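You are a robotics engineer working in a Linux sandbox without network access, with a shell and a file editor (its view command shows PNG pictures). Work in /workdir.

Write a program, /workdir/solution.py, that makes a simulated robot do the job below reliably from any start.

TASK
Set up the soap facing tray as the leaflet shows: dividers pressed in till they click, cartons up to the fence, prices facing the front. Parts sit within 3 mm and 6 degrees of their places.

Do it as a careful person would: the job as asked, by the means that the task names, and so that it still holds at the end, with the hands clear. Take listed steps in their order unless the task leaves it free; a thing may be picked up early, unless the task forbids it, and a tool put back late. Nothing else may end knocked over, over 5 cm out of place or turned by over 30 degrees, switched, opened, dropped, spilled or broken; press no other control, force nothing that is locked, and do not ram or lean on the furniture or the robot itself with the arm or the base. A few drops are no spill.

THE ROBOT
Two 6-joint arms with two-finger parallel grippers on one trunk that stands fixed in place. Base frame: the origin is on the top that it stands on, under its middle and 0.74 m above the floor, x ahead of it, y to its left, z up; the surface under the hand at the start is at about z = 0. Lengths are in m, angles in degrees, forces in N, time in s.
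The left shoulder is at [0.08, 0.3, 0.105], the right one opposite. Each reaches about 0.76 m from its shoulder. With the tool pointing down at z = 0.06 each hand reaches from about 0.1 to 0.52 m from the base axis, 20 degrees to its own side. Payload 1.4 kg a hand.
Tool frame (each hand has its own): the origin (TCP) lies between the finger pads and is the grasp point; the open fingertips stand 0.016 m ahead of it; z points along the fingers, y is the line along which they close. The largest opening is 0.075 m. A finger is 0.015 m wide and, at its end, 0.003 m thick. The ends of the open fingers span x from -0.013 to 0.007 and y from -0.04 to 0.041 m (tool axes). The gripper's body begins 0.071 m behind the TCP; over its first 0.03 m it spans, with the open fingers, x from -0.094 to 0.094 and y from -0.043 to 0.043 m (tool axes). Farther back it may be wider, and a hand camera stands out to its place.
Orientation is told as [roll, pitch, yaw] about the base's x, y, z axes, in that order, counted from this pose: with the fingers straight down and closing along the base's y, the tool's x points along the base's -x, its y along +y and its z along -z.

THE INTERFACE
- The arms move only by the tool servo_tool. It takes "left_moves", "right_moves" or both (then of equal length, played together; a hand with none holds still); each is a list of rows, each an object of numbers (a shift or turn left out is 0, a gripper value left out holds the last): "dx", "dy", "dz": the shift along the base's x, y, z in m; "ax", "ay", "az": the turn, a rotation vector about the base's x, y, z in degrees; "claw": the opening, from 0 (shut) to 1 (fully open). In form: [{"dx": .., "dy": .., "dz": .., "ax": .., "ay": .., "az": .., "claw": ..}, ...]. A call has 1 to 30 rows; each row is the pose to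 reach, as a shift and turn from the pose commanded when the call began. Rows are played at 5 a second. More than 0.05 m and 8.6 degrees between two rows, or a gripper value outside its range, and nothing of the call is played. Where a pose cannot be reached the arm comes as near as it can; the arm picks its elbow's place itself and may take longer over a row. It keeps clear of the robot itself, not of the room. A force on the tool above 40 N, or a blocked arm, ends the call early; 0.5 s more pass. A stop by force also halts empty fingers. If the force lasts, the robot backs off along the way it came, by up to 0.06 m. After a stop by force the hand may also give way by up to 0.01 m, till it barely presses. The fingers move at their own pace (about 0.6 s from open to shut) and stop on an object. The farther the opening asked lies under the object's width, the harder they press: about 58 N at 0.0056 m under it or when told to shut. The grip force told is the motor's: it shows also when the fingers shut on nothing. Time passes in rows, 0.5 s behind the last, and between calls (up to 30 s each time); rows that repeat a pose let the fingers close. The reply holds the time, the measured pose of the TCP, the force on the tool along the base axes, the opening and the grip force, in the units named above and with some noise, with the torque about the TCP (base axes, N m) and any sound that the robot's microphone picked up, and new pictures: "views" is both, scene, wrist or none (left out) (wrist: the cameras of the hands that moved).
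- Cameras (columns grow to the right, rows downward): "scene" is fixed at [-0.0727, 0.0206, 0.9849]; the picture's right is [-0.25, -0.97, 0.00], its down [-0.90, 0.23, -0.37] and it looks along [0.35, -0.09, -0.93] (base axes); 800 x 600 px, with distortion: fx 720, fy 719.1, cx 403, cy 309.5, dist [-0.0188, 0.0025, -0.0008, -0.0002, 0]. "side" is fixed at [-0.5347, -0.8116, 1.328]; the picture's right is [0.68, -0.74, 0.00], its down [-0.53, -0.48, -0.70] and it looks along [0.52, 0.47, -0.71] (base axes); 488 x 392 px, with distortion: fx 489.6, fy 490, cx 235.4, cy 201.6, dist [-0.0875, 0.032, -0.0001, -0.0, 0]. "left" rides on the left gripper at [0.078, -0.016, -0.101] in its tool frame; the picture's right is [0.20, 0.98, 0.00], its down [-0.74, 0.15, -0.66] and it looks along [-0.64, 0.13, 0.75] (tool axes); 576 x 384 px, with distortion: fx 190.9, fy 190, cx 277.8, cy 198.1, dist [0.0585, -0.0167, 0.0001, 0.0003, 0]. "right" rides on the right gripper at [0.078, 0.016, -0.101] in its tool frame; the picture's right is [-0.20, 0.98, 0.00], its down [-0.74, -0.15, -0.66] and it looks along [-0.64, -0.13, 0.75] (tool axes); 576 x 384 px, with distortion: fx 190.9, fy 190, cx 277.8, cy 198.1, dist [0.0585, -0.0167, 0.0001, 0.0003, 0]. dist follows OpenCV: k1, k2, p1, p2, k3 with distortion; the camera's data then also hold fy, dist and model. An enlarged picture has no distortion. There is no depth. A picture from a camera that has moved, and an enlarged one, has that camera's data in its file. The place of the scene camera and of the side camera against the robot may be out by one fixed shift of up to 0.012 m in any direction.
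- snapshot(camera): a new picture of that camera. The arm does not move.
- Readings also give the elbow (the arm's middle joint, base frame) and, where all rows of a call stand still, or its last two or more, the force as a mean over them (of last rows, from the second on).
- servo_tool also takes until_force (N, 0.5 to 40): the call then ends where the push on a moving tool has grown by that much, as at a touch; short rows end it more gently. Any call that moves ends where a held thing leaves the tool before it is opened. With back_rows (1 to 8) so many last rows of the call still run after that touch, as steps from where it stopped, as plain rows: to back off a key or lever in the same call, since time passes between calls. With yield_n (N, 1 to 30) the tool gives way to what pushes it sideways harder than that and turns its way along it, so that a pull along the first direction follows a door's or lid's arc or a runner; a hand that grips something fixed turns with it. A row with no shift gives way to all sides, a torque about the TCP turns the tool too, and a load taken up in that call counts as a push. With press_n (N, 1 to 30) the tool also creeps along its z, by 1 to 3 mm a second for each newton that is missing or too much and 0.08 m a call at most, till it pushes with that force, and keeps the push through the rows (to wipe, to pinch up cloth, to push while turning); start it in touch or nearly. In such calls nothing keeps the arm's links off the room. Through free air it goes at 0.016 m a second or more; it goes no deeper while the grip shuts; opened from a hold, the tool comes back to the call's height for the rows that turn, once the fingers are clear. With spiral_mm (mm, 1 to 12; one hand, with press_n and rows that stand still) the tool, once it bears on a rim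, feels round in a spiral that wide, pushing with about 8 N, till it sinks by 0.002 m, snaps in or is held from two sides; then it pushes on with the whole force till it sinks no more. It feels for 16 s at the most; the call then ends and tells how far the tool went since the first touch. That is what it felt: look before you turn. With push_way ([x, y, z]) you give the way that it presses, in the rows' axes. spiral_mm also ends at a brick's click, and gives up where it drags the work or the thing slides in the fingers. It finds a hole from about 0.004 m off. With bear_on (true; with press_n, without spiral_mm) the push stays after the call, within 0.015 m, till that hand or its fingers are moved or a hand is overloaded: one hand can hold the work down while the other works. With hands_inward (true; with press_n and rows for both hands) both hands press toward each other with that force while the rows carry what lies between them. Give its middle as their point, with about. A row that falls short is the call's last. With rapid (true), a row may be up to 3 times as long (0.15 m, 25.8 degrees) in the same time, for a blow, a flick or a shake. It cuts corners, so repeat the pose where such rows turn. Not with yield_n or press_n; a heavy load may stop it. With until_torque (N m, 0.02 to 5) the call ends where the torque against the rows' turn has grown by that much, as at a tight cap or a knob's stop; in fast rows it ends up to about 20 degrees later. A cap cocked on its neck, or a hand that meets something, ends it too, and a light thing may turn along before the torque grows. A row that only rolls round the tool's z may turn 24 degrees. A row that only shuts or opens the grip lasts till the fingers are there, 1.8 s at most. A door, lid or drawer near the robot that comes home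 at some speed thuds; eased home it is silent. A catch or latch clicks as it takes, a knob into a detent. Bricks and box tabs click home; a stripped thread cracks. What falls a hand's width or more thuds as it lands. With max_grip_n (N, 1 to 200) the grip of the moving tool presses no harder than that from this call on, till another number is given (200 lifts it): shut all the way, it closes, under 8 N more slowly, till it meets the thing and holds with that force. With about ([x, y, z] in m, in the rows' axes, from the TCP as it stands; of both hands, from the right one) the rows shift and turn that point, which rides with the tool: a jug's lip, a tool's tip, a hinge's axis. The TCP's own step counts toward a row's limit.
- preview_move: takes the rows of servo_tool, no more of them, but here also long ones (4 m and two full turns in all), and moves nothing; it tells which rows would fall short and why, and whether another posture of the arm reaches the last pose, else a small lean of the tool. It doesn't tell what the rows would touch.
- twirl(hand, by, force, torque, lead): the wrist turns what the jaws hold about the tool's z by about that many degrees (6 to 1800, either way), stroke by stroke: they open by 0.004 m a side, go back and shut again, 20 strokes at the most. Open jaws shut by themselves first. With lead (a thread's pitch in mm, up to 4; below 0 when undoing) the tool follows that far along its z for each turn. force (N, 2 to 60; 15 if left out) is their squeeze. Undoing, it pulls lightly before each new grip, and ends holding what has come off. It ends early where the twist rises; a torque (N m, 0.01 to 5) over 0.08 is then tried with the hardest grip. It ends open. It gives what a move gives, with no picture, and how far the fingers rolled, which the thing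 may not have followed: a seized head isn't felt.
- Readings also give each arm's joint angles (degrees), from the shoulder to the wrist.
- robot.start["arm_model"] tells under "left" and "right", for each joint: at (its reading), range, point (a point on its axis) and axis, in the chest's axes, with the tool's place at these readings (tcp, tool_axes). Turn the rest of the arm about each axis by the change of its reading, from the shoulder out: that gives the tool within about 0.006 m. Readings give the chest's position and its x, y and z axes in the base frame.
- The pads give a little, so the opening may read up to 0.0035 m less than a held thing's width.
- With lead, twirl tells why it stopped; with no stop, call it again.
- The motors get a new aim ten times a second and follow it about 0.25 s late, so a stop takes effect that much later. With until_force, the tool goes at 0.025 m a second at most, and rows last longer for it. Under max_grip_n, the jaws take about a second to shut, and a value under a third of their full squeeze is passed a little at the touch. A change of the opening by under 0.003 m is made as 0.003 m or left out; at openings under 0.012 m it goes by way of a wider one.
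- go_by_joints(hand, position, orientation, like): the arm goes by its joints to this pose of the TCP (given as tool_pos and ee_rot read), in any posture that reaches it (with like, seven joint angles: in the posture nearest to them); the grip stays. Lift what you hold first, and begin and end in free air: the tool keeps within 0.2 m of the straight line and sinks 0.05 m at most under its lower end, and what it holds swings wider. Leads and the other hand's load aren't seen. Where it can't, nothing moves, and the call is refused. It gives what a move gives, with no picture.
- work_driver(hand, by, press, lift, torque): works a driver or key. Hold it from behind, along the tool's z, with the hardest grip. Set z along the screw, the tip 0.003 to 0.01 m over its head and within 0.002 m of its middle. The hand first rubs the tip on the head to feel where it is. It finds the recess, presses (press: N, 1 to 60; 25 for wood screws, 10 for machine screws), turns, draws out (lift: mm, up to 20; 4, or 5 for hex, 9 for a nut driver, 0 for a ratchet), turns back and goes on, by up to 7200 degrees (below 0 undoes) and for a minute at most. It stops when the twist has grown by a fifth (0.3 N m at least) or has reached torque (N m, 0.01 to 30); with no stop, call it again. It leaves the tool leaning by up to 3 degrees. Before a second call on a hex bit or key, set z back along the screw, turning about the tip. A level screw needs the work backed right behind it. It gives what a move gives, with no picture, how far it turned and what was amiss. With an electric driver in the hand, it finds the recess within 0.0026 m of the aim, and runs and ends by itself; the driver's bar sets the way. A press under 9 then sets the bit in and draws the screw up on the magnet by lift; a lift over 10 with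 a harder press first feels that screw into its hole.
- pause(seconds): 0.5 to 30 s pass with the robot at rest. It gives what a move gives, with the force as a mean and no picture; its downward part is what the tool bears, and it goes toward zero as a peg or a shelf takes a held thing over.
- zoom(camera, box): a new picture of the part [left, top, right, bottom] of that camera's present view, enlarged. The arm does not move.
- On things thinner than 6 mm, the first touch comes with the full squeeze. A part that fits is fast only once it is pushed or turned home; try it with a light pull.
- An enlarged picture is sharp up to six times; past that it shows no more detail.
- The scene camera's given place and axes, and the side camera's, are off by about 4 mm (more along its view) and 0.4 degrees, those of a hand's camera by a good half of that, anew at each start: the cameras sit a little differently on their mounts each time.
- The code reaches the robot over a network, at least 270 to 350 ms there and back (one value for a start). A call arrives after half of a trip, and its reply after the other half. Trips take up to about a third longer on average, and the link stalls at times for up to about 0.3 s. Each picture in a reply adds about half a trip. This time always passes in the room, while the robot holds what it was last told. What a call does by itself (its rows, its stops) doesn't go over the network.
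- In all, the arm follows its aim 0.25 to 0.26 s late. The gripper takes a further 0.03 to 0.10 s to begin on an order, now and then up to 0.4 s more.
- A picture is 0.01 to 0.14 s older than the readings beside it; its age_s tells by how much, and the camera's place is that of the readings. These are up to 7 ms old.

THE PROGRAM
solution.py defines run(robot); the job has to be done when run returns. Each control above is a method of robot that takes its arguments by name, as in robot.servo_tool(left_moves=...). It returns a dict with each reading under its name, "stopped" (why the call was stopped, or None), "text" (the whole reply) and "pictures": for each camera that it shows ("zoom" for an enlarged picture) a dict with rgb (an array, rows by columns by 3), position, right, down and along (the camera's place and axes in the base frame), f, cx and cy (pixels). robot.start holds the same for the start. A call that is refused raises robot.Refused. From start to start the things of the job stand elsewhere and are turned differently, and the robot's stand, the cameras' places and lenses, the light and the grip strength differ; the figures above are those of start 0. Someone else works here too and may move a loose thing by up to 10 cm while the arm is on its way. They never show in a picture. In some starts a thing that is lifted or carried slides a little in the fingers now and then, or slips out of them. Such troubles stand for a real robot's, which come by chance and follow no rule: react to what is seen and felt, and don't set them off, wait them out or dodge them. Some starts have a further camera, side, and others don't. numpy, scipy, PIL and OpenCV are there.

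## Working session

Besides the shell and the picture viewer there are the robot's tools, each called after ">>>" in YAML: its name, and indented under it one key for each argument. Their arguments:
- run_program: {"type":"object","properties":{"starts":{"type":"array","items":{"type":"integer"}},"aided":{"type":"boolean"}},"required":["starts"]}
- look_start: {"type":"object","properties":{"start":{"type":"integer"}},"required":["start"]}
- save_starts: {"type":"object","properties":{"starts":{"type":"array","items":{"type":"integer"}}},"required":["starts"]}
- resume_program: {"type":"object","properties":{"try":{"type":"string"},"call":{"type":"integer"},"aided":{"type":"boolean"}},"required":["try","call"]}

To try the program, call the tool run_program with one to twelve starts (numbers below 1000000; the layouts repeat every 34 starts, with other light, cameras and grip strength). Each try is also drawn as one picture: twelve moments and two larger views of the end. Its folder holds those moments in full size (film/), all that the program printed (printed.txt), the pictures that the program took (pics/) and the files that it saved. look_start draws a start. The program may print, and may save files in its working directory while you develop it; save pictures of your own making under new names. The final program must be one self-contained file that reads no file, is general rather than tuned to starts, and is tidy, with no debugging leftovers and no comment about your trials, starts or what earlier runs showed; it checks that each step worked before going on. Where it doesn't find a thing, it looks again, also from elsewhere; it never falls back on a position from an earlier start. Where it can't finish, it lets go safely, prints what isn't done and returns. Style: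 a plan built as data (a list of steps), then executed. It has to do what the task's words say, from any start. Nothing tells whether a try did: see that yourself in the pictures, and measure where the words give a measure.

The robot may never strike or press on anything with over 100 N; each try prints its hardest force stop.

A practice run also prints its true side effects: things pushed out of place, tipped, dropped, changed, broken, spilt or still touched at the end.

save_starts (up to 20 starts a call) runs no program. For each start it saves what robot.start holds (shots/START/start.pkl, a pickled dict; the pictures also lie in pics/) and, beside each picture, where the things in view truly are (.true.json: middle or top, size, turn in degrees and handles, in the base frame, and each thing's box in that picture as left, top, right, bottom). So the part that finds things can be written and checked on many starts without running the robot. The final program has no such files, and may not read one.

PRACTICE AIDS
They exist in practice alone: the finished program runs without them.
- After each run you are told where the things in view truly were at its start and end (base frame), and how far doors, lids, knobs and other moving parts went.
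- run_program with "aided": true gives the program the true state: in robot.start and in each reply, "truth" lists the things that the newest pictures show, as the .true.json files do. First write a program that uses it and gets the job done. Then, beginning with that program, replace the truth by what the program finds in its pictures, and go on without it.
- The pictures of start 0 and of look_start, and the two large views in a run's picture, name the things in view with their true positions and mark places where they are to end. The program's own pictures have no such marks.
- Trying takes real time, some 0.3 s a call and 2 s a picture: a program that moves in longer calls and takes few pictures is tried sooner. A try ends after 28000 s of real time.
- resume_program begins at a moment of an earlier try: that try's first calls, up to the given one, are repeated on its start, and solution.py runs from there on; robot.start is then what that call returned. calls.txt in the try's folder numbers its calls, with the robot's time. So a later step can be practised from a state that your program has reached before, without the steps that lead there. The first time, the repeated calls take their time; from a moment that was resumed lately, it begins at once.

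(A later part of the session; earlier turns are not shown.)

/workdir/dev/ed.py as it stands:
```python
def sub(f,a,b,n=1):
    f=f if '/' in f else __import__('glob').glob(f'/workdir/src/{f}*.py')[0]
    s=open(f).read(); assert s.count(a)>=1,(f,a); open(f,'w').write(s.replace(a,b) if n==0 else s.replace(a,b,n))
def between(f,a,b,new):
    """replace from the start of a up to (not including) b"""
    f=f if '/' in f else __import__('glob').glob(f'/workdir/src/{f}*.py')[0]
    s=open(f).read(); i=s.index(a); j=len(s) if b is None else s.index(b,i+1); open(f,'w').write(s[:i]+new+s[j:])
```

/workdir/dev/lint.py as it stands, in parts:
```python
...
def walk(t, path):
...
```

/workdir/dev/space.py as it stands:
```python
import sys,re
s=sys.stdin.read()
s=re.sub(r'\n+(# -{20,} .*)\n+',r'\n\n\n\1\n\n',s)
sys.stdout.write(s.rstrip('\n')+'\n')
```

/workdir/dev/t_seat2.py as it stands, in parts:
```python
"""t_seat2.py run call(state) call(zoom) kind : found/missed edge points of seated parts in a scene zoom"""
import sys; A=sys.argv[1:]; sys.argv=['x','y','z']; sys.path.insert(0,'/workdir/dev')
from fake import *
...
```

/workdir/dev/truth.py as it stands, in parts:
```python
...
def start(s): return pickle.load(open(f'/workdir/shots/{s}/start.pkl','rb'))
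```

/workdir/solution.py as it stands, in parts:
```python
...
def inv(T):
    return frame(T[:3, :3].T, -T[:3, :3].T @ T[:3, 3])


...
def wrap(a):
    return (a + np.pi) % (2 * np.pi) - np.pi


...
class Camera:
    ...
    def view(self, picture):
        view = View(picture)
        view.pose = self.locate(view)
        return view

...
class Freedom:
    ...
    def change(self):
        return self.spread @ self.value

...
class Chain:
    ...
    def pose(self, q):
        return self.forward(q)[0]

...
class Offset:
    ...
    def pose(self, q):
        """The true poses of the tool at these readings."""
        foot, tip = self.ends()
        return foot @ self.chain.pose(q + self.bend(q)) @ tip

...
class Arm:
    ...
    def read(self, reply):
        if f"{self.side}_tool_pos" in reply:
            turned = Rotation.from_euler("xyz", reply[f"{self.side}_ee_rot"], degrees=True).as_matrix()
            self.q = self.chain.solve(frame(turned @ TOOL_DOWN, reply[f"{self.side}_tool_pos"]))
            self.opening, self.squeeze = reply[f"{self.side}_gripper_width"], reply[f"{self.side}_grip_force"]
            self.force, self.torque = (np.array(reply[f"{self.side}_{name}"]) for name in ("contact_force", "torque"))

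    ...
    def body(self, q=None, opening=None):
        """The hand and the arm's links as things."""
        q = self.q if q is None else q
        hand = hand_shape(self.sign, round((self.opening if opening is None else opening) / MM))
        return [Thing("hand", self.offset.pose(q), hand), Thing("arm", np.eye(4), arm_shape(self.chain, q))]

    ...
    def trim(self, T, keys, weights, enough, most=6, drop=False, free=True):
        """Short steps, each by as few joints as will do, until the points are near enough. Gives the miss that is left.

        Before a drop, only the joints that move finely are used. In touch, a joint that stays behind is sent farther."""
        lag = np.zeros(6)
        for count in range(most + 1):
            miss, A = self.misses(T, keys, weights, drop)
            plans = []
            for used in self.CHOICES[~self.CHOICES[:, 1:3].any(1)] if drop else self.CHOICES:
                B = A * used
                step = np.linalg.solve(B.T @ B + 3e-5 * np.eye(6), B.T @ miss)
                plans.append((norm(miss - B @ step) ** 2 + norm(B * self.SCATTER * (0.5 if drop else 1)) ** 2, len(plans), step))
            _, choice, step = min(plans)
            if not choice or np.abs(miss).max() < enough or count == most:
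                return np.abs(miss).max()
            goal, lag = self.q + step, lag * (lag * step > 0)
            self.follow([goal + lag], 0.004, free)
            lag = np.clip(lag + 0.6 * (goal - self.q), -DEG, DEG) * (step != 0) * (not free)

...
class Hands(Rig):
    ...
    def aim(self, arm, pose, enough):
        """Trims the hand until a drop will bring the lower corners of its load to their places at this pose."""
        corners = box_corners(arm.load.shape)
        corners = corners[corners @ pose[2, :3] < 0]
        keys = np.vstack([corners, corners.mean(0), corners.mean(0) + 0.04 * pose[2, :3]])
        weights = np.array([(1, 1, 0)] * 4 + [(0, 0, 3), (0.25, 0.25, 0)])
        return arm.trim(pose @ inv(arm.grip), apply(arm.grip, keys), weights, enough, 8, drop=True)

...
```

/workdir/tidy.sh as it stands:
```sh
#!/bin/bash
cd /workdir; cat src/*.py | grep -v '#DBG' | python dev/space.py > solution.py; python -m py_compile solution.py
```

```bash
cd /workdir && cat src/i_plan.py
```

```text
# ---------------------------------------------------------------- choosing grasps

# Ways to hold a part, in its own axes: the box that is held (mm), the way the fingers close, the way they come in
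# (and whether also from the other side), how deep they reach (mm), the places across (mm), and a price.
PLATE, BAR = ((-2, -46, -23), (2, 46, 23)), ((-120, -2, -12.5), (120, 2, 12.5))
PADDLE, LIP = ((-21, 52, -19.3), (21, 57, 27)), ((-13, -57, -27), (13, -50, -16.7))
BLOCK, CLIP = ((-25, -15, -36), (25, 15, 36)), ((-24, -5.2, -15.25), (24, 5.2, 15.25))
HOLDS = {
    "divider": [(PLATE, X, -Z, False, 25, (0, -24, 24), 0), (PLATE, X, Y, True, 24, (0,), 0.5), (PLATE, Z, X, True, 3.7, (0, -22, 22), 0.5)],
    "fence": [(BAR, Y, Z, True, 14, (0, -12, 12, -60, 60), 0), (BAR, Z, Y, True, 3.7, (0, -50, 50), 0.5)],
    "sled": [(PADDLE, X, -Z, False, 22, (0,), 0), (PADDLE, Y, -Z, False, 22, (0,), 0.2), (PADDLE, Y, X, True, 22, (6,), 0.5),
             (PADDLE, X, Y, True, 4.5, (0, 10), 1), (LIP, X, -Z, False, 9.5, (0,), 2.5)],
    "carton": [(BLOCK, X, Z, True, 24, (0,), 0), (BLOCK, Y, Z, True, 24, (0,), 0.1),
               (BLOCK, X, Y, True, 22, (0, -18, 18), 0.2), (BLOCK, Y, X, True, 24, (0, -18, 18), 0.2)],
    "ticket": [(CLIP, X, Y, True, 8.8, (0, -6, 6), 0), (CLIP, Y, -Z, False, 14, (0,), 0), (CLIP, X, -Z, False, 14, (0,), 0.4),
               (CLIP, Z, Y, True, 8.8, (0, -12, 12), 0.4)]}
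FINGER_OUTLINE = np.array([[5.5, 0, 16], [-6, 0, 16], [-26, 0, -8]]) * MM

# The turns that leave a part looking the same, and the ways in which it can be set down on the table.
ALIKE = {"divider": HALF_TURNS[:1], "fence": HALF_TURNS, "carton": HALF_TURNS[:1], "sled": [], "ticket": []}
STABLE = {"divider": [], "fence": [], "carton": [UPRIGHT], "sled": [UPRIGHT], "ticket": [ON_BACK]}
NO_ROUTE = np.inf, None


@lru_cache(maxsize=None)
def grasps(kind, eager):
    """All grasps of a kind of part: the tool's pose in its frame, the width held, the depth and the price.

    Eager ones also lie all along the part, and reach less deep."""
    found = []
    for span, close, inward, either, deep, usual, price in HOLDS[kind]:
        lo, hi = np.array(span) * MM
        across = np.abs(cross(close, inward))
        spare = (hi - lo) @ across / 2 / MM - 8
        holds = [(deep, place, price + 0.008 * abs(place)) for place in usual]
        holds += [(depth, place, price + 1 + 0.008 * abs(place)) for depth in {deep, min(deep, 9)} if eager
                  for place in np.linspace(-spare, spare, 2 * min(4, round(spare / 13)) + 1) * (spare > 6.5)]
        for way, (depth, place, cost), lean, y in product((inward, -inward)[:1 + either], holds, np.arange(-50, 51, 10) * DEG, (close, -close)):
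            z = rot(close * lean) @ way
            R = np.array([cross(y, z), y, z]).T
            sunk = depth * MM - (FINGER_OUTLINE @ R.T @ way).max()
            at = (lo + hi) / 2 + way * (sunk - (hi - lo) / 2) + across * (place * MM + (z @ across) / (z @ way) * (sunk - depth * MM / 2))
            found.append((frame(R, at), (hi - lo) @ close, depth * MM, cost))
    return found


class Leg:
    """One hand's share in moving a part: its grasp, how it takes the part, and where it brings it."""

    def __init__(self, arm, part, tool, width, depth):
        self.arm, self.part, self.tool, self.width, self.depth = arm, part, tool, width, depth
        self.gap = self.rise_in = self.rise_out = self.to = self.holder = None
        self.is_last = self.in_place = False


def opened(width, gap):
    return float(np.clip(width + 2 * gap, 0.012, Arm.FULL))


def cheapest(*routes):
    return min(routes, key=lambda route: route[0], default=NO_ROUTE)


def is_near(pose, seat):
    """Whether a part stands in its seat but for a small shift or turn."""
    d = gap(seat, pose)
    return norm(d[:2]) < 0.012 and abs(d[2]) < 0.002 and norm(d[3:]) < 10 * DEG


class Planner:
    """Finds how to get a part to its goal: in one hand, from hand to hand, or by way of a place to set it down.

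    A route is a price and the legs to go next. An eager planner also takes a part where there is hardly room for that."""

    GAPS, RELEASE = (0.009, 0.0055, 0.0028), 0.0035

    def __init__(self, arms, things, clutter, tried, part, goal, eager=False):
        self.arms, self.clutter, self.tried, self.part, self.eager = arms, clutter, tried, part, eager
        self.things = [t for t in things if t is not part]
        held = [(inv(arm.grip), arm.leg.width, arm.leg.depth, 0) for arm in arms if arm.load is part]
        self.tools, self.widths, self.depths, self.prices = (np.array(column) for column in zip(*grasps(part.kind, eager), *held))
        self.goals = [goal] + [goal @ T for T in ALIKE[part.kind]]
        self.held, self.in_place = bool(held), not held and not part.astray and any(is_near(part.pose, g) for g in self.goals)
        self.rise_in, self.rise_out = (0.04, 0.04) if self.in_place else (self.rise(part.pose), self.rise(goal))

    def variant(self, part, goal, without=()):
        return Planner(self.arms, [t for t in self.things if t not in without], self.clutter, self.tried, part, goal)

    def rise(self, pose):
        """How far the part has to go straight up from a pose to be clear of its neighbours."""
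        heights = np.arange(0.03, 0.121, 0.006)
        tight = clearances(placed(lifted(pose, heights), part_skin(self.part.name)), self.things, 0.015).min(1) < 0.0135
        return heights[min(np.flatnonzero(tight).max(initial=-1) + 1, len(heights) - 1)]

    def stand(self, arm, pose, rise, gap, among=True):
        """The price of each grasp for coming straight down on the part at a pose; infinite where it cannot be done."""
        prices, tools, eager = np.full(len(self.tools), np.inf), pose @ self.tools, self.eager and pose is self.part.pose
        some = np.flatnonzero((tools[:, 2, 2] < -np.cos(56 * DEG)) & (np.abs(tools[:, 2, 1]) < (0.75 if eager else 0.42)) & among)
        if not len(some):
            return prices
        path = lifted(tools[some], np.linspace(0, rise, 4))
        ends, margin = arm.joints(path[:, ::3])
        margin = np.minimum(margin, ends[..., 2] - arm.chain.least[2] - (0 if eager else 10 * DEG)).min(1)
        for width in set(self.widths[some]):
            alike = (self.widths[some] == width) & (margin > 2.5 * DEG)
            points, need = hand_skin(arm.sign, round(opened(width, gap) / MM))
            own = slack(path[alike], points, need, [Thing(self.part.name, pose)], 0.006, False).min(1, initial=1)
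            room = slack(path[alike], points, need, self.things + FIXTURES, 0.006).min(1, initial=1)
            room = np.min([room, np.where((some[alike] == len(self.tools) - 1) & self.held, 1, own),
                           own_room(arm, ends[alike], points[points[:, 2] < -0.04]).min(1, initial=1) / 4], axis=0)
            lean = np.arccos(np.clip(-tools[some[alike], 2, 2], -1, 1))
            price = (0.3 * (lean / (30 * DEG)) ** 2 + 1.5 * np.exp(-margin[alike] / (5 * DEG)) + 1.5 * np.exp(-room.clip(0) / (1.5 * MM)) - room.clip(max=0) / MM
                     + self.clutter.price(placed(path[alike, 0], points[::5])))
            prices[some[alike]] = np.where(room > (-2.5 if eager else -0.3) * MM, price, np.inf)
        return prices

    def failed(self, arm, pose):
        """What each grasp costs more for being like one that has failed this hand at that place."""
        extra = np.zeros(len(self.tools))
        for other, kind, tool in self.tried:
            if other is arm and kind == self.part.kind:
                off = pose @ self.tools - tool
                extra += 1.2 * np.exp(-np.abs(off[:, :3, :3]).sum((1, 2)) ** 2 - (off[:, :3, 3] ** 2).sum(1) / 0.03 ** 2)
        return extra

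    def hidden(self, arm, pose):
        """What each grasp costs more for putting the hand's camera so low that the other cartons hide this one."""
        sight = unit(pose[:3, :3] @ self.tools[:, :3, :3] @ arm.mount[:3, 3])
        return 9 * (0.35 - sight[:, 2]).clip(0) * (self.part.kind == "carton")

    @cached_property
    def takes(self):
        """For each arm, gap and grasp: the price of taking the part where it is."""
        if self.held:
            return {arm: np.where((np.arange(len(self.tools)) == len(self.tools) - 1) & (arm.load is self.part), 0, np.inf)[None]
                    for arm in self.arms}
        return {arm: np.array([self.stand(arm, self.part.pose, self.rise_in, gap) + 0.5 * k for k, gap in enumerate(self.GAPS[:2 + self.eager])])
                + self.prices + self.failed(arm, self.part.pose) for arm in self.arms}

    @cached_property
    def puts(self):
        """For each arm, goal and grasp: the price of putting the part there."""
        return {arm: np.array([self.stand(arm, goal, self.rise_out, self.RELEASE) + self.failed(arm, goal) + self.hidden(arm, goal)
                               + (np.inf if self.in_place and not is_near(self.part.pose, goal) else 0) for goal in self.goals])
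                for arm in self.arms}

    def leg(self, arm, number):
        return Leg(arm, self.part, self.tools[number], self.widths[number], self.depths[number])

    def first_leg(self, arm, number):
        leg = self.leg(arm, number)
        leg.gap, leg.rise_in = self.GAPS[self.takes[arm][:, number].argmin()], self.rise_in
        return leg

    def has_way_out(self, leg, pose, rise):
        """Whether the hand can get up from over the part at this pose, without the part and with it."""
        q = leg.arm.joints(moved(pose @ leg.tool, Z * rise))[0]
        movers = (Mover(leg.arm, self.things + [Thing(self.part.name, pose)], opened(leg.width, self.RELEASE)),
                  Mover(leg.arm, self.things, leg.width, self.part, inv(leg.tool)))
        return all(mover.raised(q) is not None for mover in movers[:2 - self.in_place])

    def can_start(self, leg):
        return self.held or self.has_way_out(leg, self.part.pose, self.rise_in)

    def ends_at_goal(self, leg, number):
        leg.to, leg.rise_out = self.goals[self.puts[leg.arm][:, number].argmin()], self.rise_out
        leg.holder, leg.is_last = next(t for t in self.things if t.name == "tray"), True
        return self.has_way_out(leg, leg.to, leg.rise_out)

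    @cached_property
    def direct(self):
        options = sorted((price, k, number) for k, arm in enumerate(self.arms)
                         for number, price in enumerate(self.takes[arm].min(0) + self.puts[arm].min(0)) if price < np.inf)
        for price, k, number in options[:8]:
            leg = self.first_leg(self.arms[k], number)
            leg.in_place = self.in_place
            if self.can_start(leg) and self.ends_at_goal(leg, number):
                return price, [leg]
        return NO_ROUTE

    # -- by way of a place to set the part down

    def free_poses(self, rests, towards):
        """Ways to set the part on the table with room round it: for each turn, the best few places well apart."""
        spots = np.mgrid[0.13:0.52:0.015, -0.45:0.46:0.015, 0:1].reshape(3, -1).T
        room = np.minimum(clearances(spots + 0.004 * Z, self.things + FIXTURES, 0.05), self.clutter.distance(spots))
        spots, poses = spots[room > 0.026], []
        for rest, yaw in product(resting(self.part.name, *rests) if len(spots) else (), np.arange(0, 360, 30) * DEG):
            pose = turn(Z, yaw) @ rest
            points = spots[:, None] + apply(pose, part_skin(self.part.name)[::3]) * (1, 1, 0) + 0.004 * Z
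            room = np.minimum(clearances(points, self.things + FIXTURES, 0.04), self.clutter.distance(points)).min(1)
            worth = np.where(room > 0.014, room - 0.08 * np.linalg.norm(spots[:, :2] - towards, axis=1), -np.inf)
            for _ in range(5):
                if worth.max() > -np.inf:
                    poses.append(moved(pose, spots[worth.argmax()]))
                    worth[np.linalg.norm(spots - spots[worth.argmax()], axis=1) < 0.09] = -np.inf
        return poses

    def free_slots(self):
        """The poses that the part can have in empty slots, each with its holder."""
        slots = empty_slots(self.part.name, self.things + [self.part, Thing(self.part.name, self.goals[0])])
        return [(pose @ T, holder) for pose, holder in slots for T in [UPRIGHT] + ALIKE[self.part.kind]]

    def set_downs(self, places):
        """For each place that a hand can bring the part to: the price and the leg."""
        takes, routes = [self.takes[arm].min(0) for arm in self.arms], []
        for pose, holder in places:
            prices = np.array([p + self.failed(arm, pose) + self.stand(arm, pose, 0.036, self.RELEASE, p < p.min() + 1.5)
                               for arm, p in zip(self.arms, takes)])
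            if prices.min() < np.inf:
                k, number = np.unravel_index(prices.argmin(), prices.shape)
                leg = self.first_leg(self.arms[k], number)
                leg.to, leg.holder = pose, holder
                routes.append((prices.min() + 1.5, [leg]))
        return routes

    def can_set_down(self, leg):
        leg.rise_out = self.rise(leg.to)
        return self.can_start(leg) and self.has_way_out(leg, leg.to, leg.rise_out)

    @cached_property
    def stations(self):
        poses = self.free_poses(STABLE[self.part.kind], (0.28, self.goals[0][1, 3] / 2))
        return self.set_downs([(pose, None) for pose in poses] + self.free_slots())

    def by_station(self, then):
        """Sets the part down, so that it can go on from there "direct" or "hand_to_hand"."""
        def outlook(pose):
            puts = [self.puts[arm].min(0) for arm in self.arms]
            if then == "direct":
                return min((p + self.prices + self.stand(arm, pose, 0.036, self.GAPS[0], p < p.min() + 0.8)).min() for arm, p in zip(self.arms, puts))
            return min((self.prices + self.stand(arm, pose, 0.036, self.GAPS[0], (self.prices < 0.01) & (p.min() < np.inf))).min() + p.min()
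                       for arm, p in zip(self.arms, puts[::-1]))

        best = NO_ROUTE
        options = sorted((price + outlook(legs[0].to), k) for k, (price, legs) in enumerate(self.stations))
        for hope, k in options[:8]:
            price, legs = self.stations[k]
            if hope + (0.3 if then == "direct" else 2.5) < best[0] and self.can_set_down(legs[0]):
                best = cheapest(best, (price + getattr(self.variant(Thing(self.part.name, legs[0].to), self.goals[0]), then)[0], legs))
        return best

    def aside(self, rests, avoid=()):
        """Sets the part down anywhere that is well away from some places."""
        places = [(pose, None) for pose in self.free_poses(rests, self.part.place[:2])] + self.free_slots()
        routes = self.set_downs([(pose, holder) for pose, holder in places if all(norm(pose[:2, 3] - p[:2]) > 0.15 for p in avoid)])
        return next((route for route in sorted(routes, key=lambda route: route[0])[:12] if self.can_set_down(route[1][0])), NO_ROUTE)

    def put_away(self):
        """Frees the hand: sets its load down as it usually rests or, failing that, on a side that it can stand on."""
        route = self.aside(STABLE[self.part.kind])
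        return route if route[1] else self.aside(SIX_SIDES)

    # -- from hand to hand

    def pair_room(self, giver, a, taker, b):
        """The least room between the two hands, while one comes in and the other backs off."""
        steps = np.array([shift(0, 0, -d) for d in (0, 0.012, 0.025, 0.045)])
        giving, taking = (round(opened(self.widths[k], 0.006) / MM) for k in (a, b))
        rooms = [slack(self.tools[k] @ steps, *hand_skin(arm.sign, opening), [Thing("hand", self.tools[j], hand_shape(other.sign, span))], 0.012, False)
                 for arm, k, opening, other, j, span in ((taker, b, taking, giver, a, round(self.widths[a] / MM)),
                                                         (giver, a, giving, taker, b, round(self.widths[b] / MM)))]
        return np.min(rooms)

    def meeting(self, giving, taking):
        """The part's pose in the air at which both hands hold it most easily, and its price."""
        rng, best = np.random.default_rng(0), None
        for spread in (None, 0.25, 0.1):
            if spread is None:
                poses = np.tile(np.eye(4), (5000, 1, 1))
                poses[:, :3, :3] = Rotation.from_quat(rng.normal(size=(5000, 4))).as_matrix()
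                poses[:, :3, 3] = rng.uniform((0.2, -0.15, 0.11), (0.4, 0.15, 0.22), (5000, 3))
            else:
                poses = np.array([moved(pose, rng.normal(size=6) * spread * (0.1, 0.1, 0.1, 1, 1, 1)) for pose in best for _ in range(100)] + list(best))
            prices = 5 * np.abs(poses[:, 2, 3] - 0.13)
            for leg in (giving, taking):
                q, margin = leg.arm.joints(np.stack([poses @ leg.tool, poses @ leg.tool @ shift(0, 0, -0.05)]))
                margin = margin.min(0)
                prices += np.exp(-(margin - 6 * DEG).clip(-0.5) / (8 * DEG)) + 0.2 * (q[0, :, 4] - np.pi / 2) ** 2 + 0.15 * q[0, :, 3] ** 2
            order = np.argsort(prices)[:25]
            poses, prices = poses[order], prices[order]
            for leg in (giving, taking):
                tools = poses @ leg.tool
                mover = Mover(leg.arm, self.things, leg.width, self.part, inv(leg.tool))
                low = placed(tools, mover.points)[..., 2].min(1)
                prices += 60 * (mover.HIGH - low).clip(0) + 200 * (mover.WIDE - mover.room(leg.arm.joints(tools)[0]))
            best = poses[np.argsort(prices)[:5]]
        giver = giving.arm.body(giving.arm.joints(best[0] @ giving.tool)[0], giving.width)
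        q, margin = taking.arm.joints(best[0] @ taking.tool @ shift(0, 0, -0.05))
        apart = Mover(taking.arm, giver, taking.width).room(q[None])[0]
        return best[0], prices.min() if apart > 0.008 and margin > 3 * DEG else np.inf

    @cached_property
    def hand_to_hand(self):
        options = []
        for giver, taker in (self.arms, self.arms[::-1]):
            takes, puts = self.takes[giver].min(0), self.puts[taker].min(0) + self.prices
            pairs = sorted((takes[a] + puts[b], a, b) for a in np.argsort(takes)[:60] for b in np.argsort(puts)[:60]
                           if takes[a] + puts[b] < np.inf and self.tools[a, :3, 2] @ self.tools[b, :3, 2] < np.cos(65 * DEG))
            for price, a, b in pairs[:120]:
                room = self.pair_room(giver, a, taker, b)
                if room > 0:
                    options.append((price + 2 * np.exp(-room / (3 * MM)) + 1.5, len(options), giver, a, taker, b))
        best, failures = NO_ROUTE, {}
        for price, _, giver, a, taker, b in sorted(options):
            kin = (giver, *np.sign(np.rint(self.tools[[a, b], :3, 1])).ravel())
            if price + 0.5 > best[0] or failures.get(kin, 0) >= 3:
                continue
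            failures[kin] = failures.get(kin, 0) + 1
            giving, taking = self.first_leg(giver, a), self.leg(taker, b)
            giving.to, extra = self.meeting(giving, taking)
            if price + extra < best[0] and extra < 4 and self.can_start(giving) and self.ends_at_goal(taking, b):
                best = price + extra, [giving, taking]
        return best

    # -- the choice

    def best(self):
        """The simplest route that is good enough, or else the cheapest."""
        best = self.direct
        for other, enough in ((lambda: self.by_station("direct"), 3.5), (lambda: self.hand_to_hand, 4.5),
                              (lambda: self.by_station("hand_to_hand"), 6.5)):
            if best[0] > enough and not self.in_place:
                best = cheapest(best, other())
        return best

    def make_room(self, loose):
        """Moves a loose neighbour that keeps the hands from the part."""
        near = sorted((t for t in loose if t in self.things and norm(t.place - self.part.place) < 0.15), key=lambda t: norm(t.place - self.part.place))
        for count in (1, 2, 3):
            options = []
            for group in combinations(near[:4], count):
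                freed = self.variant(self.part, self.goals[0], group)
                options.append((min(prices.min() for prices in freed.takes.values()), len(options), freed, group))
            for hope, _, freed, group in sorted(options)[:2]:
                price = freed.best()[0] if hope < 2 else np.inf
                for thing in group if price < np.inf else ():
                    around = Planner(self.arms, self.things + [self.part], self.clutter, self.tried, thing, moved(thing.pose, Z))
                    extra, legs = around.aside(STABLE[thing.kind], [self.part.place])
                    if legs:
                        return price + count * extra, legs
        return NO_ROUTE

    def route(self, loose):
        best = self.best()
        if best[0] > 6.5 and not self.held and not self.eager:
            best = cheapest(best, self.make_room(loose))
        return self.put_away() if best[0] == np.inf and self.held else best
```

```bash
cd /workdir && export OMP_NUM_THREADS=1 && python - <<'EOF'
import sys; sys.path.insert(0,'dev')
from ed import *
sub('g_',"until the points are near enough. Gives the miss that is left.","until the points are near enough.")
sub('g_',"                return np.abs(miss).max()\n","                return\n")
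sub('l_',"        return arm.trim(pose @ inv(arm.grip)","        arm.trim(pose @ inv(arm.grip)")
EOF
cat > dev/wrap.py <<'EOF'
"""stdin -> stdout: wraps code lines longer than LIMIT inside brackets, with visual indent. The AST must not change."""
import sys,io,tokenize,ast,re,textwrap
LIMIT=120
src=sys.stdin.read(); orig=src
def analyse(src):
    """for every physical line: list of (col, depth, priority, indent) break candidates"""
    cands={}; stack=[]; prev=None; stmt_indent=0; new=True
    toks=[t for t in tokenize.generate_tokens(io.StringIO(src).readline)]
    fdepth=0
    for i,t in enumerate(toks):
        if t.type in (tokenize.NL,tokenize.COMMENT,tokenize.INDENT,tokenize.DEDENT): continue
        if t.type==tokenize.NEWLINE: new=True; prev=None; continue
        if new: stmt_indent=t.start[1]; new=False; head=t.string
        if stack and prev is not None and prev.end[0]==t.start[0] and not fdepth:
            br,col,line,sub,hang=stack[-1]
            pr=None
            if t.string=='for' and t.type==tokenize.NAME: pr=0
            elif t.string in('if','else') and t.type==tokenize.NAME: pr=1 if t.string=='if' else 2.5
            elif prev.string==',' and t.string not in ')]}': pr=1.5
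            elif t.string in('or','and'): pr=2
            elif t.string in('+','-','&','|') and t.start[1]>prev.end[1] and toks[i+1].start[1]>t.end[1]: pr=3
            elif t.string in('*','/','@') and t.start[1]>prev.end[1] and toks[i+1].start[1]>t.end[1]: pr=5
            if pr is not None and not any(s[3] for s in stack):
                # no breaks between the targets of a comprehension
                j=i-1; intarget=False
                while j>0 and (toks[j].type==tokenize.NAME and toks[j].string not in('for','in','if','lambda') or toks[j].string in ',()'): j-=1
                if prev.string==',' and toks[j].string in('for','lambda'): intarget=True
                if not intarget: cands.setdefault(t.start[0],[]).append((t.start[1],len(stack),pr,hang or col+1,stmt_indent,head))
            if prev.string in '([{' and prev.type==tokenize.OP and len(stack)==1 and not sub and t.string not in ')]}':
                cands.setdefault(t.start[0],[]).append((t.start[1],1,9,stmt_indent+(8 if head in('if','for','while','elif','def') else 4),stmt_indent,head))
        if t.type==tokenize.FSTRING_START: fdepth+=1
        if t.type==tokenize.FSTRING_END: fdepth-=1
        if t.type==tokenize.OP and t.string in '([{' and not fdepth:
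            sub=t.string=='[' and prev is not None and prev.end==t.start and (prev.type==tokenize.NAME or prev.string in ')]') and prev.string not in('r_','c_')
            nxt=toks[i+1]; hang=toks[i+2].start[1] if nxt.type==tokenize.NL else 0
            stack.append((t.string,t.start[1],t.start[0],sub,hang))
        elif t.type==tokenize.OP and t.string in ')]}' and not fdepth: stack.pop()
        prev=t
    return cands
stuck=set()
while True:
    lines=src.split('\n'); cands=analyse(src); done=True
    for n,l in enumerate(lines,1):
        if len(l)<=LIMIT or l in stuck or '#DBG' in l: continue
        opts=[]
        for col,depth,pr,ind,si,head in cands.get(n,[]):
            first=len(l[:col].rstrip()); rest=ind+len(l)-col
            if first>LIMIT or ind>=col-8: continue
            opts.append((4*depth+pr+(12+0.05*(rest-LIMIT) if rest>LIMIT else 0)+0.02*abs(first-rest)+0.06*max(0,ind-50),col,ind))
        if not opts or min(opts)[0]>24: stuck.add(l); continue
        _,col,ind=min(opts)
        lines[n-1:n]=[l[:col].rstrip(),' '*ind+l[col:]]; src='\n'.join(lines); done=False; break
    if done: break
assert ast.dump(ast.parse(src))==ast.dump(ast.parse(orig))
sys.stdout.write(src)
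for l in stuck: print('STUCK',len(l),l.strip(),file=sys.stderr)
EOF
./tidy.sh; python dev/wrap.py < solution.py > /tmp/wrapped.py; diff solution.py /tmp/wrapped.py | grep -c '^<'
```

```text
127STUCK 122 fitting its shape to the camera pictures, plans a grasp and a route (with a hand-over or a rest if one hand cannot do it),
STUCK 122 A route is a price and the legs to go next. An eager planner also takes a part where there is hardly room for that."""
STUCK 122 """A joint that ended short of its goal needs more lead that way; after a long move, the other lead shifts too."""
STUCK 124 """Takes back parts that could not be made out in the tray, if they have not turned up elsewhere and pass a test."""
STUCK 123 """An enlarged picture that shows the points, as far as the camera does. Earlier ones serve until the next shot."""
STUCK 121 middle = tones[self.open & (ground[..., 0] < 0.55) & (np.abs(ground[..., 1]) < 0.35 + abs(view.pose[1, 3]))][::7]
STUCK 137 """Looks, and once more with a wider view and wider doubts if it has to. A hand that keeps failing may have lost its bearings."""
STUCK 135 """Lets a part that lies on the table lean on something if that fits clearly better. Gives the share of its edges that show."""
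STUCK 129 """For each posture: how much farther the hand's points are from its own shoulder and upper arm than the robot insists on."""
STUCK 125 """Lets a load lie otherwise between the pads if that fits clearly better. Gives the share of its edges that show."""
STUCK 123 """Pushes straight down, with a torque about the tool's point, by commanding the joints on from where they rest."""
STUCK 127 """Finds the leaflet, which faces the robot, by its coloured drawings and then by its outline, in light or in shade."""
STUCK 121 Before a drop, only the joints that move finely are used. In touch, a joint that stays behind is sent farther."""
STUCK 121 """Where the paint shows although no known thing has it (above 0), and where the part surely is not (below 0)."""
STUCK 125 """Trims the hand towards a pose, with most care for the tilt of its load. Tells whether that took much of a move."""
STUCK 121 """Sets a carton on its place. It would tip rather than slide, so one that is off is lifted and set down anew."""
STUCK 126 """Of parts that are alike, the one with the longest way goes first: it has the choice, and empty slots to rest in."""
STUCK 122 PLAN lists the parts with their places on the tray, in the leaflet's order. For each of them the program finds the part by
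STUCK 126 """Poses of a part, any way up and on top of anything, whose outlines cover the evidence round a pixel; the best first."""
STUCK 128 """Of the postures near a tight place, the highest and roomiest one that has a way no narrower than the place itself."""
STUCK 132 """Moves a part along the line of sight until it rests. One that nearly lies flat on the table is laid flat; tells if so."""
STUCK 126 """Fits a part, free to shift and turn, in each way round that it might be mistaken for. Earlier pictures keep their vote.
STUCK 126 """The posture with the tool lower by the shoulder alone, which is the way that strays least from what is foreseen."""
STUCK 131 """The legs that bring the step nearer to being done. What has fallen on the tray goes first, then what blocks the lane."""
STUCK 140 """Fits things that move as one to an enlarged picture; gives the share of their edges that it shows, or None if they are hidden."""
```

```bash
cd /workdir && export OMP_NUM_THREADS=1 && cat > dev/docwrap.py <<'EOF'
import glob,re,textwrap,ast
for f in sorted(glob.glob('/workdir/src/*.py')):
    s=open(f).read(); lines=s.split('\n'); edits=[]
    for n in ast.walk(ast.parse(s)):
        if isinstance(n,(ast.FunctionDef,ast.ClassDef,ast.Module)) and ast.get_docstring(n):
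            d=n.body[0]
            if max(len(l) for l in lines[d.lineno-1:d.end_lineno])>120:
                ind=' '*d.col_offset; paras=[' '.join(p.split()) for p in ast.get_docstring(n).split('\n\n')]
                if len(ind)+len(paras[0])+3+3*(len(paras)==1)>120 and '. ' in paras[0]:
                    a,b=paras[0].split('. ',1); paras=[a+'.',' '.join([b]+paras[1:2])]+paras[2:]
                paras[0]='"""'+paras[0]
                if d.col_offset: paras[-1]+='"""'
                out='\n\n'.join(textwrap.fill(p,120,initial_indent=ind,subsequent_indent=ind,break_on_hyphens=False) for p in paras)
                edits.append((d.lineno,d.end_lineno,out+('' if d.col_offset else '\n"""')))
    for a,b,out in sorted(edits,reverse=True): lines[a-1:b]=[out]
    open(f,'w').write('\n'.join(lines))
EOF
cp -r src /tmp/src_before_wrap; python dev/docwrap.py; python - <<'EOF'
import sys; sys.path.insert(0,'/workdir/dev')
from ed import *
sub('e_',"        middle = tones[self.open & (ground[..., 0] < 0.55) & (np.abs(ground[..., 1]) < 0.35 + abs(view.pose[1, 3]))][::7]\n",
"        central = (ground[..., 0] < 0.55) & (np.abs(ground[..., 1]) < 0.35 + abs(view.pose[1, 3]))\n        middle = tones[self.open & central][::7]\n")
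EOF
cat > tidy.sh <<'EOF'
#!/bin/bash
cd /workdir; cat src/*.py | grep -v '#DBG' | python dev/space.py | python dev/wrap.py > solution.py; python -m py_compile solution.py
EOF
./tidy.sh; cat src/*.py | grep -v '#DBG' | python dev/space.py > /tmp/unwrapped.py; diff /tmp/unwrapped.py solution.py | grep '^>' | cut -c3- | head -270
```

```text
    "table": ((0, 0, 0), (0, 0, 0)), "unknown": ((0, 0, 0), (0, 0, 0)),
    "finger": ((-1.3, -0.05, -0.2), (-1.3, -0.05, -0.2)),
    return [(s * (half - r + r * np.cos(t)), z1 - r + r * np.sin(t))
            for s in SIDES for t in arc] + [(-half, z0), (half, z0)]
    solids += [box(x + s * 13.9, x + s * 20.65, -43.4, 51.05, 10, 14.05, "black")
               for x in LANES.values() for s in SIDES]
        solids += [prism(cheek(x, s, 24.1), 1, *span, "black") for s in SIDES
                   for span in ((32.75, 51.05), (-43.9, -27.4))]
    legs = [prism([(s * y, z) for y, z in ((2.3, 0), (5.2, 0), (5.2, -14.7), (3.5, -14.7), (2.3, -12.5))],
                  0, -24.1, 24.1, paint)
    return Shape([box(-24.1, 24.1, -5.2, 5.2, 0, 14.85, paint), box(-20.25, 20.25, -5.4, -5.2, -10.2, 9, "label")]
                 + legs)
    return Shape([box(-25, 25, -15, 15, -36, 36, paint), band(-9.1, 14.6, "label"),
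                  band(-20.7, -18.1, "label"), band(-18.1, -13.1, "unknown"),
                  box(-25.05, 25.05, -12.25, 12.25, -15.5, -13.3, "label"),
                  box(-25.05, 25.05, -14, 14, -34.5, -15.5, "unknown", False)])
SHEETS = [Shape([prism([(0, 0), (130, 266), (131, 266), (1, 0)], 0, -218, 218, paint)])
          for paint in ("white", "sheet", "plate")]
    "stand": Shape([box(-70, 70, -20, 20, 0, 10, "wood")]
                   + [box(-58, 58, s * 3.1, s * 9.8, 10, 18, "wood") for s in SIDES]),
                   box(-13, 13, 52.4, 57.3, -24.3, -18.8, "blue"),
                   prism(rounded(20.7, -18.8, 26.8, 7), 1, 52.4, 57.3, "blue")]),
    stalk = [(x, y + s * 11, z + t * 13) for x, y, z in ((-20, 0, -128), (70, camera_y, -113))
             for s in SIDES for t in SIDES]
            if span[0] < 1.3 * size[0] and (corner <= np.maximum(lo - 10, 0)).all() and (
                    corner + span >= np.minimum(hi + 10, whole.size)).all():
        both = [v.reshape((2, len(P)) + v.shape[1:])
                for v in cast(view, things, np.vstack([uv + 0.4 * n, uv - 0.4 * n]))]
        from_hand = np.min([np.linalg.norm(self.P - t.place, axis=1) for t in things if t.name == "hand"]
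                           + [np.ones(len(self.P))], 0)
        level = (PAINT_TONE[paint[0], 0]
                 - PAINT_TONE[paint[1], 0])[keep].astype(np.float32) * (from_hand < 0.2)[:, None]
        vivid = np.clip((252 - np.maximum(rgb[:, 2:], rgb[:, :-2]).max(2, keepdims=True)) / 35,
                        0.3, 1) ** np.float32((0, 1, 1))
            match = np.max([match, 0.7 * agreement(change, unit(self.sunlit[:, None] * vivid)),
                            0.6 * agreement(change[..., 1:], self.hue[:, None])], 0)
        self.firmness = np.concatenate([1 / (0.3 ** 2 + (0.15 * MM * e.view.f / e.z[e.first]) ** 2)
                                        for e in self.edges])
        self.weight = np.where(peak, strength ** 3 / (1 + strength ** 3),
                               0) * (0.5 + 0.5 * mid / (mid.max(1, keepdims=True) + 1e-6))
        slope = np.where((slope[:, 1:-1] > slope[:, :-2] * 0.7) & (slope[:, 1:-1] > slope[:, 2:] * 0.7),
                         1, 0)[..., None] * np.stack(
        normal = rows.T @ (rows * gain[:, None]) - sums.T @ (sums / (self.firmness
                                                                     + np.add.reduceat(gain, self.firsts))[:, None])
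        reach = np.hypot(wrist[..., 0],
                         wrist[..., 1]) + 1j * wrist[..., 2] + (knuckle - centre) * np.exp(-1j * pitch) - shoulder
    return Solid([(p + r) / MM for p in (a - 0.7 * radius * along, b + 0.7 * radius * along) for r in ring],
                 "unknown", False)
CONFUSED = {"white": ("label",), "red": ("pink",), "pink": ("red", "label"),
            "yellow": ("wood", "label"), "green": ("label",)}
    return (paint != PAINT_NUMBER["unknown"]) & (~np.isin(paint, (PAINT_NUMBER["white"], PAINT_NUMBER["label"]))
                                                 | (normal[:, 2] > 0.7))
            miss = cv2.transform(np.square((tones - np.float32(mean)) / np.float32(spread)),
                                 np.ones((1, 3), np.float32))
            stack[PAINT_NUMBER[paint]] = cv2.GaussianBlur(np.where(self.open, seen, np.float32(0.25) * self.hidden),
                                                          (0, 0), blur)
                values, area = self.contrast(shape, moved(pose, view.at_height(seed, middle[2]) - middle),
                                             paint, stack, shifts)
                results.append((values.max() * area ** 0.25, values.max(), spot,
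                                moved(pose, view.at_height(spot, middle[2]) - middle)))
        for corners in sorted((apply(t.pose, s.corners) for t in things for s in t.shape.solids),
                              key=lambda c: c[:, 2].max()):
            cv2.fillConvexPoly(self.height, cv2.convexHull(np.ascontiguousarray(cells)),
                               float(corners[:, 2].max()), cv2.LINE_8, 4)
        cells = np.clip(np.rint((points[..., :2] - self.corner) / self.CELL).astype(int),
                        0, np.array(self.height.shape) - 1)
        middle, faces = apply(part.pose,
                              part.shape.middle), ConvexHull(part.shape.corners - part.shape.middle).equations
        part.pose = moved(pose if flat else part.pose,
                          (eye - middle) * np.clip(sink, -0.012, 0.012) / (eye - middle)[2] * (-1 if flat else -0.5))
    parts = [slice(end - len(s.corners), end)
             for s, end in zip(shape.solids, ends) if s.paint not in ("label", "unknown")]
        return poses, silhouette_scores(view, evidence, shape, poses) * (1 - np.abs(gaps) / 0.1 - 0.4
                                                                         * (poses[:, 2, 3] - poses[:, 2, 3].min()))
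        new, values = scores_of(nudges @ poses[:, :3, :3], placed(poses, shape.middle[None])[:, 0]
                                + rng.normal(size=(len(poses), 3)) * spread * (0.006, 0.006, 0))
        alike = (np.abs(np.diag(poses[k, :3, :3].T @ pose[:3, :3])).min() > 0.975
                 and norm(poses[k, :3, 3] - pose[:3, 3]) < 0.012 for _, pose in chosen)
            odd = cv2.morphologyEx(((survey.maps["table"] < 0.15) & ~survey.hidden).astype(np.uint8),
                                   cv2.MORPH_OPEN, np.ones((7, 7), np.uint8))
        cells = np.clip(np.rint((points[..., :2] - self.corner) / self.CELL).astype(int),
                        0, np.array(self.height.shape) - 1)
    slots = [(holder.pose @ shift(*np.array(at) * MM), holder)
             for owner, at in SLOTS.get(name, ()) for holder in things if holder.name == owner]
    return [(pose, holder) for pose, holder in slots
            if all(norm(t.place - pose[:3, 3]) > 0.015 for t in things if t.name == name)]
            fit = Fit([view], around + [trial], [trial],
                      [Freedom([trial], shift(*apply(trial.pose, trial.shape.middle)), scale * spread)], 6)
        vote = share + part.lead * (flip is UPRIGHT) + (0.18 * print_vote(view, around, trial)
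                                                        if part.kind == "ticket" else 0)
        return [t for t in self.things if holder.name in self.groups
                and t.name not in (*self.groups, "leaflet") and stands_in(t)]
        return thing.kind == "divider" and any(norm((tray.pose @ seat)[:3, 3] - thing.place) < 0.01
                                               for tray in self.named("tray") for seat in self.fast)
            least = 0.2 if thing.name in self.groups else np.interp(paint_share(camera, around, thing),
                                                                    (0.6, 0.8), (bare, 0.2))
        return all(self.named(name) for name in (*self.groups, "leaflet")) and all(
            paint in self.backdrop and not self.missing(paint) for paint in LOOSE)
        fit = Fit([view], around + things, things,
                  [flat_freedom(things, 0.003 * doubt, TURN_DOUBT.get(first.kind, 0.1))], round(8 * doubt))
            first.pose = max((first.pose, first.pose @ HALF_TURNS[2]),
                             key=lambda pose: print_vote(view, around, Thing(first.name, pose)))
            scores = [Fit([survey.view], self.things + blockers + [t], [t], [flat_freedom([t], 0.008, 0.04)], 8).score
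                      for t in sheets]
                fit = Fit([survey.view], self.things + things + blockers,
                          things, [flat_freedom(things, 0.005, 0.04)], 8)
                            fit = Fit([survey.view], self.things + [thing] + blockers,
                                      [thing], [flat_freedom([thing], 0.003, 0.1)], 6)
        return 0.07 * sum(t.astray and t.name == part.name and norm(t.place - part.place) < 0.025
                          for t in self.forgotten)
                            for score, pose in likely_poses(view, seen - against, relief, name, seed)),
                           key=lambda f: -f[0])
            wanted = part not in self.things and any(name == part.name for paint in LOOSE
                                                     for name, _ in self.missing(paint))
        for name in (name for paint in LOOSE for name, _ in self.missing(paint)
                     if all(part.name != name for part in self.unseen)):
        for paint in sorted(LOOSE, key=lambda paint: sum(part.name in dict(self.missing(paint))
                                                         for part in self.unseen) >= len(self.missing(paint))):
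        self.call("go_by_joints", hand=self.side, position=T[:3, 3].tolist(),
                  orientation=angles.tolist(), like=like.tolist())
        pace = np.minimum(np.minimum(np.arange(count + 2) + 1, count + 2 - np.arange(count + 2)),
                          2) if count > 1 else np.ones(1)
        A = ((J[:3].T + cross(J[3:].T, (keys @ here[:3, :3].T)[:, None])).swapaxes(1, 2)
             * weights[..., None]).reshape(-1, 6)
                plans.append((norm(miss - B @ step) ** 2 + norm(B * self.SCATTER * (0.5 if drop else 1)) ** 2,
                              len(plans), step))
        goal = (self.aim
                if rest is None else rest) + self.chain.jacobian(self.q).T @ np.r_[-Z * force, torque] / self.STIFFNESS
    return np.vstack([s.corners for s in solids]
                     + [points[np.unique(np.floor(points / spacing), axis=0, return_index=True)[1]]])
    nearest, lo, hi = np.full(len(flat),
                              limit), np.array([x.min(), y.min(), z.min()]), np.array([x.max(), y.max(), z.max()])
            some = np.flatnonzero((local[0] > a[0]) & (local[0] < b[0]) & (local[1] > a[1])
                                  & (local[1] < b[1]) & (local[2] < b[2]))
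    return np.minimum(((np.minimum(room, points[..., 2] + 6 * MM - np.minimum(5 * need, 6 * MM).clip(0))
                        if table else room) - need).min(-1), limit)
        return np.min([hand, clearances(forearm, self.tall, 0.08).min(1) - 0.055,
                       own_room(self.arm, q, self.bulk) + 0.006], axis=0)
        wanted = np.minimum((ends + 0.1 * (np.c_[along, along[-1] - along] - 0.02).clip(0)).min(1),
                            0.8 * self.WIDE - spare)
        options = sorted((lean / 12 + abs(back) / 0.025, lean, back)
                         for lean in range(0, 61, 6) for back in (0, 0.025, 0.05, 0.1, -0.04))
        return next((p for p, room in zip(fair, self.room(fair)) if room > 0.008 and self.is_clear(q, p, spare=spare)),
                    None) if len(fair) else None
        poses = np.array([moved(T, d + (0, 0, 0.03, 0, 0, 0))
                          for d in self.RANDOM.normal(size=(150, 6)) * np.repeat((0.025, 0.12), 3)])
        worth = placed(poses, self.points)[..., 2].min(1).clip(max=self.HIGH) + 5 * self.room(postures) - (margin < 2
                                                                                                           * DEG)
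                vias = start + np.multiply.outer(shares, end - start)[None] + (
                    spread * (self.RANDOM.normal(size=(90, 6)) - (0, 0.7, 0, 0, 0, 0)))[:, None]
    "divider": [(PLATE, X, -Z, False, 25, (0, -24, 24), 0), (PLATE, X, Y, True, 24, (0,), 0.5),
                (PLATE, Z, X, True, 3.7, (0, -22, 22), 0.5)],
    "sled": [(PADDLE, X, -Z, False, 22, (0,), 0),
             (PADDLE, Y, -Z, False, 22, (0,), 0.2), (PADDLE, Y, X, True, 22, (6,), 0.5),
    "ticket": [(CLIP, X, Y, True, 8.8, (0, -6, 6), 0),
               (CLIP, Y, -Z, False, 14, (0,), 0), (CLIP, X, -Z, False, 14, (0,), 0.4),
        for way, (depth, place, cost), lean, y in product((inward, -inward)[:1 + either], holds,
                                                          np.arange(-50, 51, 10) * DEG, (close, -close)):
            at = (lo + hi) / 2 + way * (sunk - (hi - lo) / 2) + across * (place * MM + (z @ across) / (z @ way)
                                                                          * (sunk - depth * MM / 2))
        self.tools, self.widths, self.depths, self.prices = (np.array(column)
                                                             for column in zip(*grasps(part.kind, eager), *held))
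        self.held, self.in_place = bool(held), not held and not part.astray and any(is_near(part.pose, g)
                                                                                    for g in self.goals)
        prices, tools, eager = np.full(len(self.tools),
                                       np.inf), pose @ self.tools, self.eager and pose is self.part.pose
        some = np.flatnonzero((tools[:, 2, 2] < -np.cos(56 * DEG))
                              & (np.abs(tools[:, 2, 1]) < (0.75 if eager else 0.42)) & among)
            price = (0.3 * (lean / (30 * DEG)) ** 2 + 1.5 * np.exp(-margin[alike] / (5 * DEG))
                     + 1.5 * np.exp(-room.clip(0) / (1.5 * MM)) - room.clip(max=0) / MM
                extra += 1.2 * np.exp(-np.abs(off[:, :3, :3]).sum((1, 2)) ** 2
                                      - (off[:, :3, 3] ** 2).sum(1) / 0.03 ** 2)
            return {arm: np.where((np.arange(len(self.tools)) == len(self.tools) - 1) & (arm.load is self.part),
                                  0, np.inf)[None]
        return {arm: np.array([self.stand(arm, self.part.pose, self.rise_in, gap) + 0.5 * k
                               for k, gap in enumerate(self.GAPS[:2 + self.eager])])
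        return {arm: np.array([self.stand(arm, goal, self.rise_out, self.RELEASE)
                               + self.failed(arm, goal) + self.hidden(arm, goal)
                               + (np.inf if self.in_place and not is_near(self.part.pose, goal) else 0)
                               for goal in self.goals])
                         for number, price in enumerate(self.takes[arm].min(0) + self.puts[arm].min(0))
                         if price < np.inf)
            prices = np.array([p + self.failed(arm, pose)
                               + self.stand(arm, pose, 0.036, self.RELEASE, p < p.min() + 1.5)
                return min((p + self.prices + self.stand(arm, pose, 0.036, self.GAPS[0], p < p.min() + 0.8)).min()
                           for arm, p in zip(self.arms, puts))
            return min((self.prices + self.stand(arm, pose, 0.036, self.GAPS[0],
                                                 (self.prices < 0.01) & (p.min() < np.inf))).min() + p.min()
                best = cheapest(best, (price + getattr(self.variant(Thing(self.part.name, legs[0].to), self.goals[0]),
                                                       then)[0], legs))
        routes = self.set_downs([(pose, holder) for pose, holder in places
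                                 if all(norm(pose[:2, 3] - p[:2]) > 0.15 for p in avoid)])
        return next((route for route in sorted(routes, key=lambda route: route[0])[:12]
                     if self.can_set_down(route[1][0])), NO_ROUTE)
        rooms = [slack(self.tools[k] @ steps, *hand_skin(arm.sign, opening),
                       [Thing("hand", self.tools[j], hand_shape(other.sign, span))], 0.012, False)
                poses = np.array([moved(pose, rng.normal(size=6) * spread * (0.1, 0.1, 0.1, 1, 1, 1))
                                  for pose in best for _ in range(100)] + list(best))
                prices += np.exp(-(margin - 6 * DEG).clip(-0.5)
                                 / (8 * DEG)) + 0.2 * (q[0, :, 4] - np.pi / 2) ** 2 + 0.15 * q[0, :, 3] ** 2
                           if takes[a] + puts[b] < np.inf
                           and self.tools[a, :3, 2] @ self.tools[b, :3, 2] < np.cos(65 * DEG))
        near = sorted((t for t in loose if t in self.things and norm(t.place - self.part.place) < 0.15),
                      key=lambda t: norm(t.place - self.part.place))
                    around = Planner(self.arms, self.things + [self.part], self.clutter,
                                     self.tried, thing, moved(thing.pose, Z))
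        freedoms = [flat_freedom([t], t.doubt, t.doubt / norm(t.shape.hi[:2]), 0.3 * MM)
                    for t in marks if t.name != "tray"]
        fit = Fit([view], things, marks + targets + held, freedoms,
                  tries=10, hops=25 * (np.trace(cover[:3, :3]) > 0.01 ** 2))
        shares = [self.check_rest(t, view, [other for other in things if other is not t], fit.share(t))
                  for t in targets]
            leans = [Thing(part.name, moved(part.pose, np.r_[3 * MM * Z, rot(Z * way * DEG) @ X * 15 * DEG]))
                     for way in range(0, 360, 60)]
        fingers = Thing("fingers", shift(0, 0, 1),
                        Shape([s for side in SIDES for s in finger_solids(side, arm.opening, 0)]))
        fit = Fit(views, [fingers], [fingers],
                  [Freedom(views, views[0].pose, [2 * MM] * 3 + [0.25 * DEG] * 3)], tries=10)
        fit = Fit([view], around + [fence], [fence, self.tray],
                  [across, Freedom([view], shift(*self.tray.place), (MM, MM, 0, 0, 0, 0.2 * DEG))], 10)
        return arm.joints(shift(*place) @ turn(Z, heading(out)) @ turn(Y, -lean * DEG)
                          @ turn(Z, roll * DEG) @ frame(TOOL_DOWN))[0]
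            posts = [(arm, self.lookout(arm, np.array([x, y * arm.sign, 0.2]), 18, roll * arm.sign))
                     for (x, y, roll), arm in product(LOOKOUTS, self.arms)]
            k = int(np.argmin([self.visits[name, k] + 0.5 * norm(apply(arm.offset.pose(q) @ arm.mount, 0.3 * Z) - last)
                               for k, (arm, q) in enumerate(posts)]))
                self.travel(arm, self.lookout(arm, self.tray.place + (ahead, aside * arm.sign, height), lean, roll),
                            Arm.FULL)
HANDLING = {"divider": Handling(200, 0.0141, 0.0092, 0.0005, (0, 0, 0)),
            "fence": Handling(200, 0.017, 0.0125, 0.0006, (0, 0, 0)),
            "ticket": Handling(40, 0.0153, 0.0108, 0.0005, (1, 0, 0)),
            "sled": Handling(200, 0.004, 0.0025, 0.0003, (0, 1, 0)),
    return np.array([[x, y, z] for x in (shape.lo[0], shape.hi[0])
                     for y in (shape.lo[1], shape.hi[1]) for z in (shape.lo[2], shape.hi[2])])
        arm.load, arm.unsure, part.astray = part, part.astray or self.other(
            arm).unsure and self.other(arm).load is part, False
        goal = moved(pose, np.r_[gap(levelled(pose, seat, HANDLING[part.kind].loose), seat)[:3],
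                                 gap(pose, seat)[3:] * (part.kind == "carton")])
            arm.trim(goal @ inv(arm.grip), apply(arm.grip, corners),
                     np.tile((1, 1, 0.45), (4, 1)), 0.0008, 5, free=False)
        self.done[step] = self.misfit(step) < max(min(1.4 + 0.3 * self.refits[step], 2.5),
                                                  2.1 * self.done.get(step, False)) * MM
        later = [other for other in self.steps[self.steps.index(step) + 1:]
                 if other[0] == step[0] and other[1][0] == step[1][0]]
        placed = [self.occupant(other) for other in self.steps
                  if other != step and self.misfit(other) < 0.01 and self.occupant(other) not in blockers]
        parts = [arm.load for arm in self.arms
                 if arm.load] or fallen + [t for t in wanted if self.occupant(step) in (None, t) and t not in fallen]
        planners = [Planner(self.arms, self.world.things, self.clutter, self.tried, part, self.seat(step), eager)
                    for part in parts for eager in (False, True)]
        for planner in sorted(planners, key=lambda p: (p.part not in fallen, p.eager, p.eager or p.direct[0],
                                                       norm(p.part.place - self.seat(step)[:3, 3]))):
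                    legs = Planner(self.arms, self.world.things, self.clutter,
                                   self.tried, part, part.pose).put_away()[1]
```

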